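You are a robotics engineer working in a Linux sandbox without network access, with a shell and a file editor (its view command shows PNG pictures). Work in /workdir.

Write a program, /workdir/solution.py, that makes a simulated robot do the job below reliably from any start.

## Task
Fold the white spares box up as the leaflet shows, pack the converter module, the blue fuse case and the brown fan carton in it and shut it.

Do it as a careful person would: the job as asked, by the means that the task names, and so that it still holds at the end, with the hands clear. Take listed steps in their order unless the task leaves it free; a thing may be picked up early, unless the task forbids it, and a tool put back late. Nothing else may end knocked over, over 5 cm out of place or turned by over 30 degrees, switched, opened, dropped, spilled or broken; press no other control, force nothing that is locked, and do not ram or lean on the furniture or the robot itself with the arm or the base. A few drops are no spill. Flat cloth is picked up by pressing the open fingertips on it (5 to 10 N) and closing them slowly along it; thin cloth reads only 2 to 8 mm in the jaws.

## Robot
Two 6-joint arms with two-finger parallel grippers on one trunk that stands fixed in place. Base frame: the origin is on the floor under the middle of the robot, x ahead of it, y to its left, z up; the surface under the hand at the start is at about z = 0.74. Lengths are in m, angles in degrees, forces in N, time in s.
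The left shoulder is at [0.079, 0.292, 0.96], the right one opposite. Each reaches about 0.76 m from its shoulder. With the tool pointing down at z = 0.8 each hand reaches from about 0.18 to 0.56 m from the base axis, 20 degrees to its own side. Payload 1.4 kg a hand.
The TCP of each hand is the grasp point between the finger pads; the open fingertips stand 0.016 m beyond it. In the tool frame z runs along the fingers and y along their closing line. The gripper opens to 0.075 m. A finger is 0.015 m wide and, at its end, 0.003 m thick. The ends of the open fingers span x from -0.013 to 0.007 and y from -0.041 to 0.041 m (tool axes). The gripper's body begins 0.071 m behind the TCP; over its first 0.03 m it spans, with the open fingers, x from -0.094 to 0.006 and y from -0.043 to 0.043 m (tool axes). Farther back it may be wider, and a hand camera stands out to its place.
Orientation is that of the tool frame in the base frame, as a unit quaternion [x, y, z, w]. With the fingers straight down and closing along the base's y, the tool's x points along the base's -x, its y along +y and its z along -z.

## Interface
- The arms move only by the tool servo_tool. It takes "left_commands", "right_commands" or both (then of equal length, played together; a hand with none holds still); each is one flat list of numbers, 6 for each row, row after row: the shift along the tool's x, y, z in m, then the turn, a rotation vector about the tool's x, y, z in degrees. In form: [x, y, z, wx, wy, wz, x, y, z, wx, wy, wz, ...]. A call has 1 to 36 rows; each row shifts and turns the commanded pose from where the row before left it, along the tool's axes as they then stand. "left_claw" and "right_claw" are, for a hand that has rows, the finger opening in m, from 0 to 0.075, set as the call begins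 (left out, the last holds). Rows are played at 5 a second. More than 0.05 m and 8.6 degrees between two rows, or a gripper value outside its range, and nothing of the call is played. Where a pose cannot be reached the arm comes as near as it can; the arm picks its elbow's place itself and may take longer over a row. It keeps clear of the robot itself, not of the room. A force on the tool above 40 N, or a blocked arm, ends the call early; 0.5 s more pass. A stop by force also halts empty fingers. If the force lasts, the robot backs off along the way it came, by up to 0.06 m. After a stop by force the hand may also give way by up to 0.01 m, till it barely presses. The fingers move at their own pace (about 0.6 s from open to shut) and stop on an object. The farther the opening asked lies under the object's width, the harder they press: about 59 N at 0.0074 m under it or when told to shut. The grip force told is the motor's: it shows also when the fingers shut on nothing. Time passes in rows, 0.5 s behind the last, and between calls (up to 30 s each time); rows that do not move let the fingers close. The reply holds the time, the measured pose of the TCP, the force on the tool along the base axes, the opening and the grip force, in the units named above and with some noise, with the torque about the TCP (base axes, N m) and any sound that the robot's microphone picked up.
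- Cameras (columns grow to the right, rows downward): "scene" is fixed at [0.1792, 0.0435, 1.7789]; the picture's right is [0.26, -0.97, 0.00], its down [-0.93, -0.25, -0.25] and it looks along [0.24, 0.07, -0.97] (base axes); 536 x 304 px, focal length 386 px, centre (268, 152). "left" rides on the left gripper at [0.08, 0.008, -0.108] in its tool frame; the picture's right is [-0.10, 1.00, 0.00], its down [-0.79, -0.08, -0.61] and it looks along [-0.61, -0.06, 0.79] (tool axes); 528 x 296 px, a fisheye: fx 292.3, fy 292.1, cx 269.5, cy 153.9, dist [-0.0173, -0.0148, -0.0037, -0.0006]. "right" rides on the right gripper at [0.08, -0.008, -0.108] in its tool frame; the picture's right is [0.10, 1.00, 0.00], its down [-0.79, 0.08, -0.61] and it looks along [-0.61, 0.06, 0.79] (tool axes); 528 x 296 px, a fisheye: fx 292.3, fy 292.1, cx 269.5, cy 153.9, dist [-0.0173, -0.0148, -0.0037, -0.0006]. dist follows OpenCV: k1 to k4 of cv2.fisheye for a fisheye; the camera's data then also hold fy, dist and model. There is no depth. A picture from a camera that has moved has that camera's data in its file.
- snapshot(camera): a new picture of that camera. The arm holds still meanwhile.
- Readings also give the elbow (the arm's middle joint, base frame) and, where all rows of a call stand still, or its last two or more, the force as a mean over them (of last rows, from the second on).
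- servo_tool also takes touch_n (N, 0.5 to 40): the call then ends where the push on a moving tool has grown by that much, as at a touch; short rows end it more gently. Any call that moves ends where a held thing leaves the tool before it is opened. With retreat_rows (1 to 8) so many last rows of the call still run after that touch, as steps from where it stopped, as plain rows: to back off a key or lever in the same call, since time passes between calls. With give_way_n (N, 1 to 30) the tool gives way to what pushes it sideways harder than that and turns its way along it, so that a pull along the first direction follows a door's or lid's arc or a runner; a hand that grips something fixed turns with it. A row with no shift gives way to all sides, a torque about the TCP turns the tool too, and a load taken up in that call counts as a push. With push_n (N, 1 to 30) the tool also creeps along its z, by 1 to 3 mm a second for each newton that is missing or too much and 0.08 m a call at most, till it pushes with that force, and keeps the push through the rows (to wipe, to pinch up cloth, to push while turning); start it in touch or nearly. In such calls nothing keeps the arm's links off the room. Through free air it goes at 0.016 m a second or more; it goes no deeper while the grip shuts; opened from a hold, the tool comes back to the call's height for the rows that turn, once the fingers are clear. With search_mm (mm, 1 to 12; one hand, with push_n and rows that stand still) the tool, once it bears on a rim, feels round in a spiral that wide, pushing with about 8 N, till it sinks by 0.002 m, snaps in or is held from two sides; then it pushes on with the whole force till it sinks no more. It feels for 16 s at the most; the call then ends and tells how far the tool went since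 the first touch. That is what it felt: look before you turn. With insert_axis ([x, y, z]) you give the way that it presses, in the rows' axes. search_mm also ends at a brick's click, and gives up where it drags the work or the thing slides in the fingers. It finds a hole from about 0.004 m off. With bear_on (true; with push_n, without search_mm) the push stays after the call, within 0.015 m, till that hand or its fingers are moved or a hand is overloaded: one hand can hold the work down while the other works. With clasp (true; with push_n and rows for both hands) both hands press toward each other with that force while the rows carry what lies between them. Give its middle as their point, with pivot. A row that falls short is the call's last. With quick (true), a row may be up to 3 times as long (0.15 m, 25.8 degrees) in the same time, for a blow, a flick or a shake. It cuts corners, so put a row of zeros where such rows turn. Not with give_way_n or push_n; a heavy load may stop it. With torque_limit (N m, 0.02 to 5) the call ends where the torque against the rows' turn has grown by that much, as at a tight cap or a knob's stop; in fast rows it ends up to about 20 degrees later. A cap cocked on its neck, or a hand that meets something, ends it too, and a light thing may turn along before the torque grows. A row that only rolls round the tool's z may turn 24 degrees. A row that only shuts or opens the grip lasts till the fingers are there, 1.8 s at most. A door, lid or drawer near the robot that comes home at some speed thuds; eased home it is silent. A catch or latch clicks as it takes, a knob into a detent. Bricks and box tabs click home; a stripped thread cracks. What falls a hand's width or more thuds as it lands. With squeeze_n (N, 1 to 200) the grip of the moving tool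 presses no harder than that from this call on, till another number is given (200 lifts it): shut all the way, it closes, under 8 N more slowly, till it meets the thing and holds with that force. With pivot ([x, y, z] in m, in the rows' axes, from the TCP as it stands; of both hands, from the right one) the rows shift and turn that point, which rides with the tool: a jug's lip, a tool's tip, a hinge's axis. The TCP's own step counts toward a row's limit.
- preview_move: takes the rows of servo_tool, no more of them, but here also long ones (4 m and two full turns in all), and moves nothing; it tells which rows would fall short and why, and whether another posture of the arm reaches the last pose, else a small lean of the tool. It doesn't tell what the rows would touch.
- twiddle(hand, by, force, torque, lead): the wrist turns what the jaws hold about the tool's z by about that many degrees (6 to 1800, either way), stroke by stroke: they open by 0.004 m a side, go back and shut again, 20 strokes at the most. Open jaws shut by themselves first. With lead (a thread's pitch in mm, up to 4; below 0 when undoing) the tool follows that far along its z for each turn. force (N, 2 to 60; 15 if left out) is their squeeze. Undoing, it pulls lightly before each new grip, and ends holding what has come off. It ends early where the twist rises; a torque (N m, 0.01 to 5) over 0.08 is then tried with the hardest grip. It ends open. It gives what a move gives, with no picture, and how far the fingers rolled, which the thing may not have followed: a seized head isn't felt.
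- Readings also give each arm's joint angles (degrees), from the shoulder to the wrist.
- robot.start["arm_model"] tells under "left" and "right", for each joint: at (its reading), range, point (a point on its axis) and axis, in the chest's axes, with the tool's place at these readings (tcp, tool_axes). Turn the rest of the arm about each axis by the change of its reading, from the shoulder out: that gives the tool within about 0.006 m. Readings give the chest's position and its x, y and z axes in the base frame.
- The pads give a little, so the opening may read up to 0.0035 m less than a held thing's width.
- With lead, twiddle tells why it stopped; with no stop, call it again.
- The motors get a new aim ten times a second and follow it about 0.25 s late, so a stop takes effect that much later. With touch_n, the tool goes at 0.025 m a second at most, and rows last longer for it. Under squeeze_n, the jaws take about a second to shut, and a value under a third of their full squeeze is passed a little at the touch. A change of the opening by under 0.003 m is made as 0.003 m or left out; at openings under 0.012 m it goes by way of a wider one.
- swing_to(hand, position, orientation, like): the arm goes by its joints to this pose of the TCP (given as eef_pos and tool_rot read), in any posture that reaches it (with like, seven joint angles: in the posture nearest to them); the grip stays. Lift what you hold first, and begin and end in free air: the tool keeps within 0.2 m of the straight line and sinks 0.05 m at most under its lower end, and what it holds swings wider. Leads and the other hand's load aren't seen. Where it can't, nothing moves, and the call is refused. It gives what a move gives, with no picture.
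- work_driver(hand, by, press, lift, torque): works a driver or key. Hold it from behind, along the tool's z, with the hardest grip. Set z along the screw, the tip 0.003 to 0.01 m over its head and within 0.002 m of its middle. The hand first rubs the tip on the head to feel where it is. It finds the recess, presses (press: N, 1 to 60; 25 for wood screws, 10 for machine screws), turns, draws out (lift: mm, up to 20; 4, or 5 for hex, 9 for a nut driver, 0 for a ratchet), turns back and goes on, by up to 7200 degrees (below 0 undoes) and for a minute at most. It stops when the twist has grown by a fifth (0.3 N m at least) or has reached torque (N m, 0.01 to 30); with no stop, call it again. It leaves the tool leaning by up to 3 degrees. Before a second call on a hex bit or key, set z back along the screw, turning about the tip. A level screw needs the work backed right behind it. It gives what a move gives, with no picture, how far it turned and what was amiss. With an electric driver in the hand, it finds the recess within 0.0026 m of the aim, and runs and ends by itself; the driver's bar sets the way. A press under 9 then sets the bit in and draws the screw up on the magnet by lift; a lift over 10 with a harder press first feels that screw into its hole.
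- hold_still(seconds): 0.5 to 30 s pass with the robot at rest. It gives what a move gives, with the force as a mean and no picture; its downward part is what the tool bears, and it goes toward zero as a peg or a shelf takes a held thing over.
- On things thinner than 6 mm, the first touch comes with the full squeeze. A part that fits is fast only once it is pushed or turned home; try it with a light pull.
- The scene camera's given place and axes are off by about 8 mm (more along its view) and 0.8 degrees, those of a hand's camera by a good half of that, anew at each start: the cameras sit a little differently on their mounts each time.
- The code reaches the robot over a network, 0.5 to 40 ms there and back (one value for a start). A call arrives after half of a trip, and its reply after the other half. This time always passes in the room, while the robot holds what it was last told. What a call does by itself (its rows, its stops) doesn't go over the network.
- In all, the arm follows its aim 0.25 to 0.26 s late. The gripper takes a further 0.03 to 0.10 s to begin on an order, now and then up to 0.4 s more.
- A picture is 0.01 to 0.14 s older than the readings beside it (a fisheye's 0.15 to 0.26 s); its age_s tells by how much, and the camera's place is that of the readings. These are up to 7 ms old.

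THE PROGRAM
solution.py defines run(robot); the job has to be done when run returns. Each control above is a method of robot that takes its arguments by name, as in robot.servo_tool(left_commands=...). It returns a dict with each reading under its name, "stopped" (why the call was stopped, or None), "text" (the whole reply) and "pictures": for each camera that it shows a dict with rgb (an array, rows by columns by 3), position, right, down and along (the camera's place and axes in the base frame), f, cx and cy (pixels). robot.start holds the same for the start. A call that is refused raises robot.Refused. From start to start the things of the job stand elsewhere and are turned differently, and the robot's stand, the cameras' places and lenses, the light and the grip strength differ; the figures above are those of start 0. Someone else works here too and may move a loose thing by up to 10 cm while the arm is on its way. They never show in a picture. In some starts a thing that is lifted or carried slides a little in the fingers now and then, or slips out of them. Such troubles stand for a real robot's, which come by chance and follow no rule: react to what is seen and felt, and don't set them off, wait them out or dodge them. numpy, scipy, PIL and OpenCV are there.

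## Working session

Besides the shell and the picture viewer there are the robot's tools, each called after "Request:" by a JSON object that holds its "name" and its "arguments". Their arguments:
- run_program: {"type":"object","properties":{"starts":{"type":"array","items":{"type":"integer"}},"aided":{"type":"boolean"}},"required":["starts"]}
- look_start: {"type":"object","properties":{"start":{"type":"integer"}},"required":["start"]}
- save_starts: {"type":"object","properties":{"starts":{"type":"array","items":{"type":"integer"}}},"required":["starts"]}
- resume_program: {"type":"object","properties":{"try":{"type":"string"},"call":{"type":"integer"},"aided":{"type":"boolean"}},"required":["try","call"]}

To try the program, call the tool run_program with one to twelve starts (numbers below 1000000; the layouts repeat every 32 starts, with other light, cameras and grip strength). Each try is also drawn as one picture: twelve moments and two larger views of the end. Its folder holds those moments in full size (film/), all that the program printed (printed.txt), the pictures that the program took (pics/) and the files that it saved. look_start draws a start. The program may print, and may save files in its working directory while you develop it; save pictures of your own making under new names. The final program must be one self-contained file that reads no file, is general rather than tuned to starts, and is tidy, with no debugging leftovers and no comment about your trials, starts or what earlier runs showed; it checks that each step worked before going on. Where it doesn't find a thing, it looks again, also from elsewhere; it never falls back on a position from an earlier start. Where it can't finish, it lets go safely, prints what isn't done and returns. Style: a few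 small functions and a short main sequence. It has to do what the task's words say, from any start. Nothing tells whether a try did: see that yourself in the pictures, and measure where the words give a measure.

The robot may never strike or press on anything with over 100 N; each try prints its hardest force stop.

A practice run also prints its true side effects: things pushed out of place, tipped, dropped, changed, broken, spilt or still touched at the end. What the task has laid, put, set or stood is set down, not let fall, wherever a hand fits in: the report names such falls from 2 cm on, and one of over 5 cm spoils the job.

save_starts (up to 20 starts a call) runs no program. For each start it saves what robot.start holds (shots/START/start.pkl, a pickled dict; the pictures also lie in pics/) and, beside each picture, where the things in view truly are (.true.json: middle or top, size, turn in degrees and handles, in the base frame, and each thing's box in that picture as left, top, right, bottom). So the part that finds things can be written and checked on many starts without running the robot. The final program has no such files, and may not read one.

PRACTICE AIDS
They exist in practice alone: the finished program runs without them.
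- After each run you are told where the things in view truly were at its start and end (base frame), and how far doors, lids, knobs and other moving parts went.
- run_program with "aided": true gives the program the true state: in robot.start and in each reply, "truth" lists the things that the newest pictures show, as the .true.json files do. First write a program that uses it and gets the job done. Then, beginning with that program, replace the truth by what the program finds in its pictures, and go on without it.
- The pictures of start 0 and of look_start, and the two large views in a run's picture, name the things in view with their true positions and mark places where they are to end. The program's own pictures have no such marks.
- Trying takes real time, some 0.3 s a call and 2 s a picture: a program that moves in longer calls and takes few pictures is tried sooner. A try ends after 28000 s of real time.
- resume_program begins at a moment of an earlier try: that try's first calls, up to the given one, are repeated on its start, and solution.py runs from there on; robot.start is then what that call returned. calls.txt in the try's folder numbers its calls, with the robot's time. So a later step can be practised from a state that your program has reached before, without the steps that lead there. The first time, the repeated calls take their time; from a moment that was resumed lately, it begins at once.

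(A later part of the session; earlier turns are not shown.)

```bash
cd /workdir; cat dev/base.py dev/rig.py dev/cal.py
```

```text
import time, pickle
import numpy as np, cv2
from scipy.spatial.transform import Rotation as Rot
np.set_printoptions(precision=4, suppress=True, linewidth=170)

def unit(v):
    v = np.asarray(v, float); return v / np.linalg.norm(v)
def rot(axis, deg):
    return Rot.from_rotvec(unit(axis) * np.radians(deg)).as_matrix()
def pose(p, R):
    T = np.eye(4); T[:3, :3] = R; T[:3, 3] = p; return T
def inv(T):
    return pose(-T[:3, :3].T @ T[:3, 3], T[:3, :3].T)
def frame(z, x):
    z = unit(z); x = np.asarray(x, float); x = unit(x - z * (x @ z))
    return np.column_stack([x, np.cross(z, x), z])
def angle(Ra, Rb):
    return np.degrees(np.linalg.norm(Rot.from_matrix(Ra.T @ Rb).as_rotvec()))
DOWN = np.diag([-1., 1, -1])

class Arm:
    def __init__(s, m, chest):
        k = [0, 1, 3, 4, 5, 6]
        s.at = np.array(m['at'])[k]; s.rng = np.array(m['range'])[k]
        s.pt = np.array(m['point'])[k] + chest; s.ax = np.array([unit(np.array(m['axis'])[i]) for i in k])
        s.T0 = pose(np.array(m['tcp']) + chest, Rot.from_matrix(np.array(m['tool_axes']).T).as_matrix())
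    def chain(s, q):
        T = np.eye(4); pts = []; axs = []
        Rs = Rot.from_rotvec(s.ax * np.radians(np.asarray(q) - s.at)[:, None]).as_matrix()
        for R, p, a in zip(Rs, s.pt, s.ax):
            pts.append(T[:3, :3] @ p + T[:3, 3]); axs.append(T[:3, :3] @ a)
            T = T @ pose(p - R @ p, R)
        return T @ s.T0, np.array(pts), np.array(axs)
    def fk(s, q): return s.chain(q)[0]
    def jac(s, q):
        T, pts, axs = s.chain(q)
        return T, np.vstack([np.cross(axs, T[:3, 3] - pts).T, axs.T])
    def ik(s, T, q=None, n=40):
        q = np.array(s.at if q is None else q, float); W = np.array([1, 1, 1, .2, .2, .2])
        for _ in range(n):
            F, J = s.jac(q)
            e = np.r_[T[:3, 3] - F[:3, 3], Rot.from_matrix(T[:3, :3] @ F[:3, :3].T).as_rotvec()] * W
            if np.linalg.norm(e) < 1e-4: break
            J = J * W[:, None]
            d = np.degrees(np.linalg.solve(J.T @ J + 1e-4 * np.eye(6), J.T @ e))
            q = np.clip(q + d * min(1, 25 / np.abs(d).max()), s.rng[:, 0], s.rng[:, 1])
        return q, np.linalg.norm(e)
from base import *
SHORT={'white spares box left side':'sL','white spares box right side':'sR','white spares box left front ear':'efL','white spares box right front ear':'efR',
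'white spares box left back ear':'ebL','white spares box right back ear':'ebR','white spares box front wall':'fw','white spares box wall top':'wt','white spares box inner wall':'iw',
'white spares box back wall':'bw','white spares box lid':'lid','white spares box left lid wing':'wL','white spares box right lid wing':'wR','white spares box lid flap':'fl'}
H=('left','right')
def rays(pic, uv):
    uv=np.atleast_2d(np.asarray(uv,float))
    x=(uv[:,0]-pic['cx'])/pic['f']; y=(uv[:,1]-pic['cy'])/pic.get('fy',pic['f'])
    if pic.get('model')=='fisheye':
        k=pic['dist']; rd=np.hypot(x,y)+1e-12; t=rd.copy()
        for _ in range(8): t=rd/(1+k[0]*t**2+k[1]*t**4+k[2]*t**6+k[3]*t**8)
        return np.c_[x/rd*np.sin(t),y/rd*np.sin(t),np.cos(t)]
    d=np.c_[x,y,np.ones_like(x)]; return d/np.linalg.norm(d,axis=1,keepdims=True)
def campose(pic):
    return pose(pic['position'],Rot.from_matrix(np.column_stack([pic['right'],pic['down'],pic['along']])).as_matrix())
def project(pic, C, P):
    X=(np.atleast_2d(P)-C[:3,3])@C[:3,:3]
    if pic.get('model')=='fisheye':
        k=pic['dist']; r=np.hypot(X[:,0],X[:,1])+1e-12; t=np.minimum(np.arctan2(r,X[:,2]),1.45)
        s=t*(1+k[0]*t**2+k[1]*t**4+k[2]*t**6+k[3]*t**8)/r
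    else: s=1/np.maximum(X[:,2],1e-3)
    return np.c_[X[:,0]*s*pic['f']+pic['cx'],X[:,1]*s*pic.get('fy',pic['f'])+pic['cy']]
def onplane(pic,C,uv,z):
    d=rays(pic,uv)@C[:3,:3].T
    return C[:3,3]+d*((z-C[2,3])/d[:,2])[:,None]

class Rig:
    def __init__(s, robot, state=None):
        s.robot=robot; s.r=robot.start; s.n=0; s.log=[]; s.pics=[]; s.truth={}
        if state:
            s.__dict__.update(pickle.load(open(state,'rb'))); s.r=robot.start
        else:
            s.arm={h:Arm(robot.start['arm_model'][h],np.array(robot.start['chest position'])) for h in H}
            s.cmd={h:s.T(h) for h in H}
        s.take(s.r)
    def save(s,tag=''):
        pickle.dump({k:v for k,v in s.__dict__.items() if k not in('robot','r','pics','log')},open('state_%d.pkl'%s.n,'wb'))
        print('#### state',s.n,tag)
    def dump(s):
        pickle.dump(dict(log=s.log,pics=s.pics),open('log.pkl','wb'))
    def take(s,r):
        if 'clock' in r: s.r=r
        for t in r.get('truth') or []: s.truth[SHORT.get(t['name'],t['name'])]=t
        s.log.append((s.n,{k:v for k,v in r.items() if k not in('pictures','text')},{h:s.cmd[h].copy() for h in H}))
    def call(s,name,**kw):
        r=getattr(s.robot,name)(**kw); s.n+=1; s.take(r); return r
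    def T(s,h): return pose(s.r[h+'_eef_pos'],Rot.from_quat(s.r[h+'_tool_rot']).as_matrix())
    def q(s,h): return np.array(s.r[h+'_joint angles'])[[0,1,3,4,5,6]]
    def F(s,h): return np.array(s.r.get(h+'_mean force',s.r[h+'_force']))
    def snap(s,c,tag=''):
        r=s.call('snapshot',camera=c); p=dict(r['pictures'][c]); p.update(cam=c,n=s.n,tag=tag,truth=dict(s.truth))
        if c in H: p.update(T=s.T(c),q=s.q(c))
        p['Ts']={h:s.T(h) for h in H}; p['qs']={h:s.q(h) for h in H}
        s.pics.append(p); return p
    def angles(s):
        now={t['name'] for t in s.log[-1][1].get('truth') or []}
        return ' '.join('%s=%.1f'%(k,t['now']) for k,t in s.truth.items() if 'now' in t and abs(t['now'])>0.15 and t['name'] in now)
    def go(s,left=None,right=None,step=0.03,turn=7,still=0,**kw):
        ways={h:([w] if isinstance(w,np.ndarray) else list(w)) for h,w in zip(H,(left,right)) if w is not None}
        L=max(len(w) for w in ways.values())
        rows={h:[] for h in ways}; cur={h:s.cmd[h] for h in ways}; ps={h:[] for h in ways}
        for i in range(L):
            tg={h:w[min(i,len(w)-1)] for h,w in ways.items()}
            n=max(1,max(int(np.ceil(max(np.linalg.norm(tg[h][:3,3]-cur[h][:3,3])/step,angle(tg[h][:3,:3],cur[h][:3,:3])/turn)-1e-6)) for h in ways))
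            for h in ways:
                A=cur[h]; v=Rot.from_matrix(A[:3,:3].T@tg[h][:3,:3]).as_rotvec()
                for k in range(1,n+1):
                    B=pose(A[:3,3]+(tg[h][:3,3]-A[:3,3])*k/n,A[:3,:3]@Rot.from_rotvec(v*k/n).as_matrix())
                    D=inv(cur[h])@B; rows[h].append(np.r_[D[:3,3],np.degrees(Rot.from_matrix(D[:3,:3]).as_rotvec())]); cur[h]=B; ps[h].append(B)
        for h in ways: rows[h]+=[np.zeros(6)]*still; ps[h]+=[ps[h][-1]]*still
        N=len(next(iter(rows.values())))
        for a in range(0,N,36):
            for h in ways: s.cmd[h]=ps[h][min(a+36,N)-1]
            r=s.call('servo_tool',**{h+'_commands':[float(x) for x in np.ravel(rows[h][a:a+36])] for h in ways},**kw)
            short=[k[:5]+': '+v for k,v in r.items() if 'out of reach' in k]
            if r['stopped'] or short:
                print('STOP',(r['stopped'] or '')[:90],short)
                if short and getattr(s,'strict',True): raise RuntimeError('short')
                for h in H: s.cmd[h]=s.T(h)
                break
        return r
    def say(s,tag,hs=H):
        o='[%d] %s '%(s.n,tag)
        for h in hs:
            T=s.T(h); o+='| %s p%s e%s a%.1f F%s g%.1f '%(h[0],np.round(T[:3,3]*1000,1),np.round((T[:3,3]-s.cmd[h][:3,3])*1000,1),angle(T[:3,:3],s.cmd[h][:3,:3]),np.round(s.F(h),1),s.r[h+'_finger_gap']*1000)
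        print(o,'|',s.angles())
from rig import *
from tips import find_tips
from scipy.optimize import least_squares
from scipy.ndimage import map_coordinates
def D(x): return pose(x[:3],Rot.from_rotvec(x[3:]).as_matrix())
def lg(T): return np.r_[T[:3,3],Rot.from_matrix(T[:3,:3]).as_rotvec()]
def app(T,P): return np.asarray(P)@T[:3,:3].T+T[:3,3]
SEG={'iw':[[(0,-193.3),(33,-193.3)],[(41,-196.2),(69,-196.2)],[(77,-193.3),(93,-193.3)],[(96.3,-189),(98.8,-143)]],
'ef':[[(107,-138.9),(141,-138.9)],[(144.2,-136.1),(151.5,-121.7)],[(153,-117),(153,-82)]],'s':[[(155,-75),(155,75)]],
'eb':[[(153.1,82),(153.1,115)],[(152.4,120.2),(144.5,135.9)],[(140,138.7),(108,138.7)]],
'w':[[(108.4,144.5),(119.9,154)],[(121.9,156.3),(130.6,168.5)],[(133,172.4),(140.6,187.2)],[(142.6,193),(142.6,261)],[(140.3,265.8),(101.3,281.2)]],
'fl':[[(92.4,291.2),(81.9,330.8)],[(79,334.2),(0,334.2)]],'base':[[(72,-77.9),(40,-77.9)],[(40,-73.3),(72,-73.3)],[(37.7,-76.5),(37.7,-74.7)],[(74.5,-74.7),(74.5,-76.5)]]}
def samples():
    S=[];N=[]
    for k,v in SEG.items():
        for a,b in np.array(v,float)/1000:
            n=max(2,int(np.linalg.norm(b-a)/0.004)); d=unit(b-a)
            for t in np.linspace(0,1,n):
                p=a+(b-a)*t
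                for m in (1,-1): S.append((p[0]*m,p[1],0.003,d[1]*m,-d[0],0)); N.append(k+('' if k in('iw','fl','base') else 'R' if m>0 else 'L'))
    return np.array(S),np.array(N)
S,SN=samples()
def meas(p,C,P,Nn,R):
    u=project(p,C,P); t=project(p,C,P+0.001*np.cross([0,0,1],Nn))-u; o=project(p,C,P+0.001*Nn)-u
    n=np.c_[t[:,1],-t[:,0]]; n/=np.linalg.norm(n,axis=1,keepdims=True)+1e-12; n*=np.sign((n*o).sum(1))[:,None]
    k=np.arange(-R-3,R+3.01,0.5); U=u[:,None]+n[:,None]*k[None,:,None]
    im=p['rgb'].astype(float); f=lambda c:map_coordinates(im[:,:,c],[U[...,1],U[...,0]],order=1,cval=np.nan)
    b=f(2); r=f(0)
    gr=np.nan_to_num(b[:,4:-8]-b[:,8:-4])
    sc=gr*np.exp(-0.5*(k[6:-6]/R/1.2)**2)
    j=np.clip(sc.argmax(1),1,gr.shape[1]-2); I=np.arange(len(j))
    a0,a1,a2=gr[I,j-1],gr[I,j],gr[I,j+1]; off=k[6+j]+0.5*np.clip(0.5*(a0-a2)/(a0-2*a1+a2-1e-9),-1,1)
    ok=(a1>35)&(b[I,j+1]>120)&(r[I,j+10]>b[I,j+10]*1.25)&(r[I,j+10]>70)
    return ok,u+n*off[:,None],n
def fitcam(p,C,Rs=(25,18,12,8,5,3,2.5),skip=()):
    """C: camera pose in the box frame"""
    s=S[~np.isin(SN,skip)]; x=np.zeros(6)
    for R in Rs:
        ok,m,n=meas(p,C@D(x),s[:,:3],s[:,3:],R)
        r=least_squares(lambda x:np.r_[((project(p,C@D(x),s[ok,:3])-m[ok])*n[ok]).sum(1),x[:3]*R*20,x[3:]*R*4],x,loss='cauchy',f_scale=R/5); x=r.x
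    return C@D(x),int((np.abs(r.fun)<0.6).sum())
TIP=np.array([[.0072,-.0386,.012],[.0072,.0386,.012]])
def mount(ps):
    p=ps[0]; Ms=np.array([lg(inv(q['T'])@campose(q)) for q in ps]); M=D(Ms.mean(0))
    t=find_tips(np.max([q['rgb'].max(2) for q in ps],0),p,M)
    r=least_squares(lambda x:(project(p,M,TIP+x)-t[:,:2]).ravel(),np.zeros(3)); M[:3,3]-=r.x
    return M
def truebox(g):
    t=g.truth; b=t['white spares box']; c=np.array(b['centre']); c[2]=0.74
    if abs(t['bw']['now'])<0.5 and abs(t['lid']['now'])<0.5: d=np.array(t['lid']['centre'])-np.array(t['fw']['pivot'])
    else: d=np.array(t['bw']['pivot'])-np.array(t['fw']['pivot'])
    return pose(c,rot([0,0,1],np.degrees(np.arctan2(d[1],d[0]))-90))
def calibrate(g,h,ps,B):
    A=g.arm[h]; M=mount(ps); obs=[]; dq=np.zeros(6)
    for p in ps:
        T=A.fk(p['q']+dq)@inv(A.fk(p['q']))@p['T']
        C,n=fitcam(p,inv(B)@T@M); obs.append((p['q'],p['T'],B@C@inv(M)))
        def res(v):
            o=[]
            for q,T,X in obs:
                e=lg(inv(X)@A.fk(q+v)@inv(A.fk(q))@T); o.append(np.r_[e[:3]*1000,e[3:]*57.3*3])
            return np.r_[np.ravel(o),v/3]
        r=least_squares(res,dq); dq=r.x
    print(h,'dq',np.round(dq,2),'rms',np.round(r.fun[:-6].reshape(-1,6).std(0),1))
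    g.__dict__.setdefault('dq',{})[h]=dq; g.__dict__.setdefault('M',{})[h]=M
def true(g,h):
    A=g.arm[h]; q=g.q(h); return A.fk(q+g.dq[h])@inv(A.fk(q))@g.T(h)
KP=np.array([80,80,80,10,10,10.])
def aim(g,h,T,q0=None):
    F=None
    if isinstance(T,tuple): T,F=T
    A=g.arm[h]; A2=A.rng; A.rng=A2+g.dq[h][:,None]
    q,e=A.ik(T,(g.q(h) if q0 is None else q0)+g.dq[h]); A.rng=A2
    if e>5e-4 or (np.abs(q-g.dq[h]-A2.mean(1))>np.diff(A2,axis=1)[:,0]/2-1.5).any(): print('UNREACH',h,np.round(T[:3,3],3),np.round(q-g.dq[h]),round(e,4))
    if F is not None:
        F=g.B[:3,:3]@F; J=A.jac(q)[1]; q=q+np.degrees(J.T@np.r_[F,np.cross(T[:3,2]*0.016,F)]/KP)
    return A.fk(q-g.dq[h])
def tool(g,tip,z,x,pt=(0,0,0.016)):
    """pose of the TCP with tool point pt at tip (mm, box frame)"""
    R=frame(z,x); return g.B@pose(np.array(tip)/1000-R@np.array(pt),R)
def mv(g,left=None,right=None,**kw):
    f=lambda h,w: None if w is None else [aim(g,h,T) for T in (w if isinstance(w,list) else [w])]
    return g.go(f('left',left),f('right',right),**kw)
def rep(g,tag,hs=H):
    o='[%d] %s '%(g.n,tag); B=truebox(g)
    for h in hs:
        T=inv(B)@true(g,h); o+='| %s tip%s e%s F%s g%.1f '%(h[0],np.round(app(T,[0,0,.016])*1000,1),np.round(B[:3,:3].T@(g.T(h)[:3,3]-g.cmd[h][:3,3])*1000,1),np.round(B[:3,:3].T@g.F(h),1),g.r[h+'_finger_gap']*1000)
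    b=g.truth['white spares box']; d=inv(g.B)@B
    print(o,'| box',np.round(d[:2,3]*1000),'%.1f t%s |'%(np.degrees(np.arctan2(d[1,0],d[0,0])),b['tilt']),g.angles(),*[v for k,v in g.r.items() if 'sound' in k or 'hear' in k])
def resume(robot,run,n,state='/workdir/runs/006_start0/state_24.pkl'):
    g=Rig(robot,state); g.n=n
    g.cmd=[c for k,r,c in pickle.load(open('/workdir/runs/%s/log.pkl'%run,'rb'))['log'] if k==n][-1]
    return g
def rep(g,tag,hs=H):
    o='[%d] %s '%(g.n,tag); B=truebox(g)
    for h in hs:
        T=inv(B)@true(g,h); o+='| %s tip%s F%s g%.1f '%(h[0],np.round(app(T,getattr(g,'pt',{}).get(h,[0,0,.0154]))*1000,1),np.round(B[:3,:3].T@g.F(h),1),g.r[h+'_finger_gap']*1000)
    b=g.truth['white spares box']; d=inv(g.B)@B
    print(o,'| box',np.round(d[:2,3]*1000),'%.1f t%s |'%(np.degrees(np.arctan2(d[1,0],d[0,0])),b['tilt']),g.angles(),*[v for k,v in g.r.items() if 'sound' in k or 'hear' in k])
def track(g,h,Ts,gain=0.8,cap=(6,6,5,22,22,8),off=None,**kw):
    """closed loop along true poses; returns the joint offset reached"""
    A=g.arm[h]; off=np.zeros(6) if off is None else off
    for T in Ts:
        q,e=A.ik(T,g.q(h)+g.dq[h]); q=q-g.dq[h]
        g.go(**{h:A.fk(q+off)},**kw)
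        off=np.clip(off+gain*(q-g.q(h)),-np.array(cap),cap)
    return off
```

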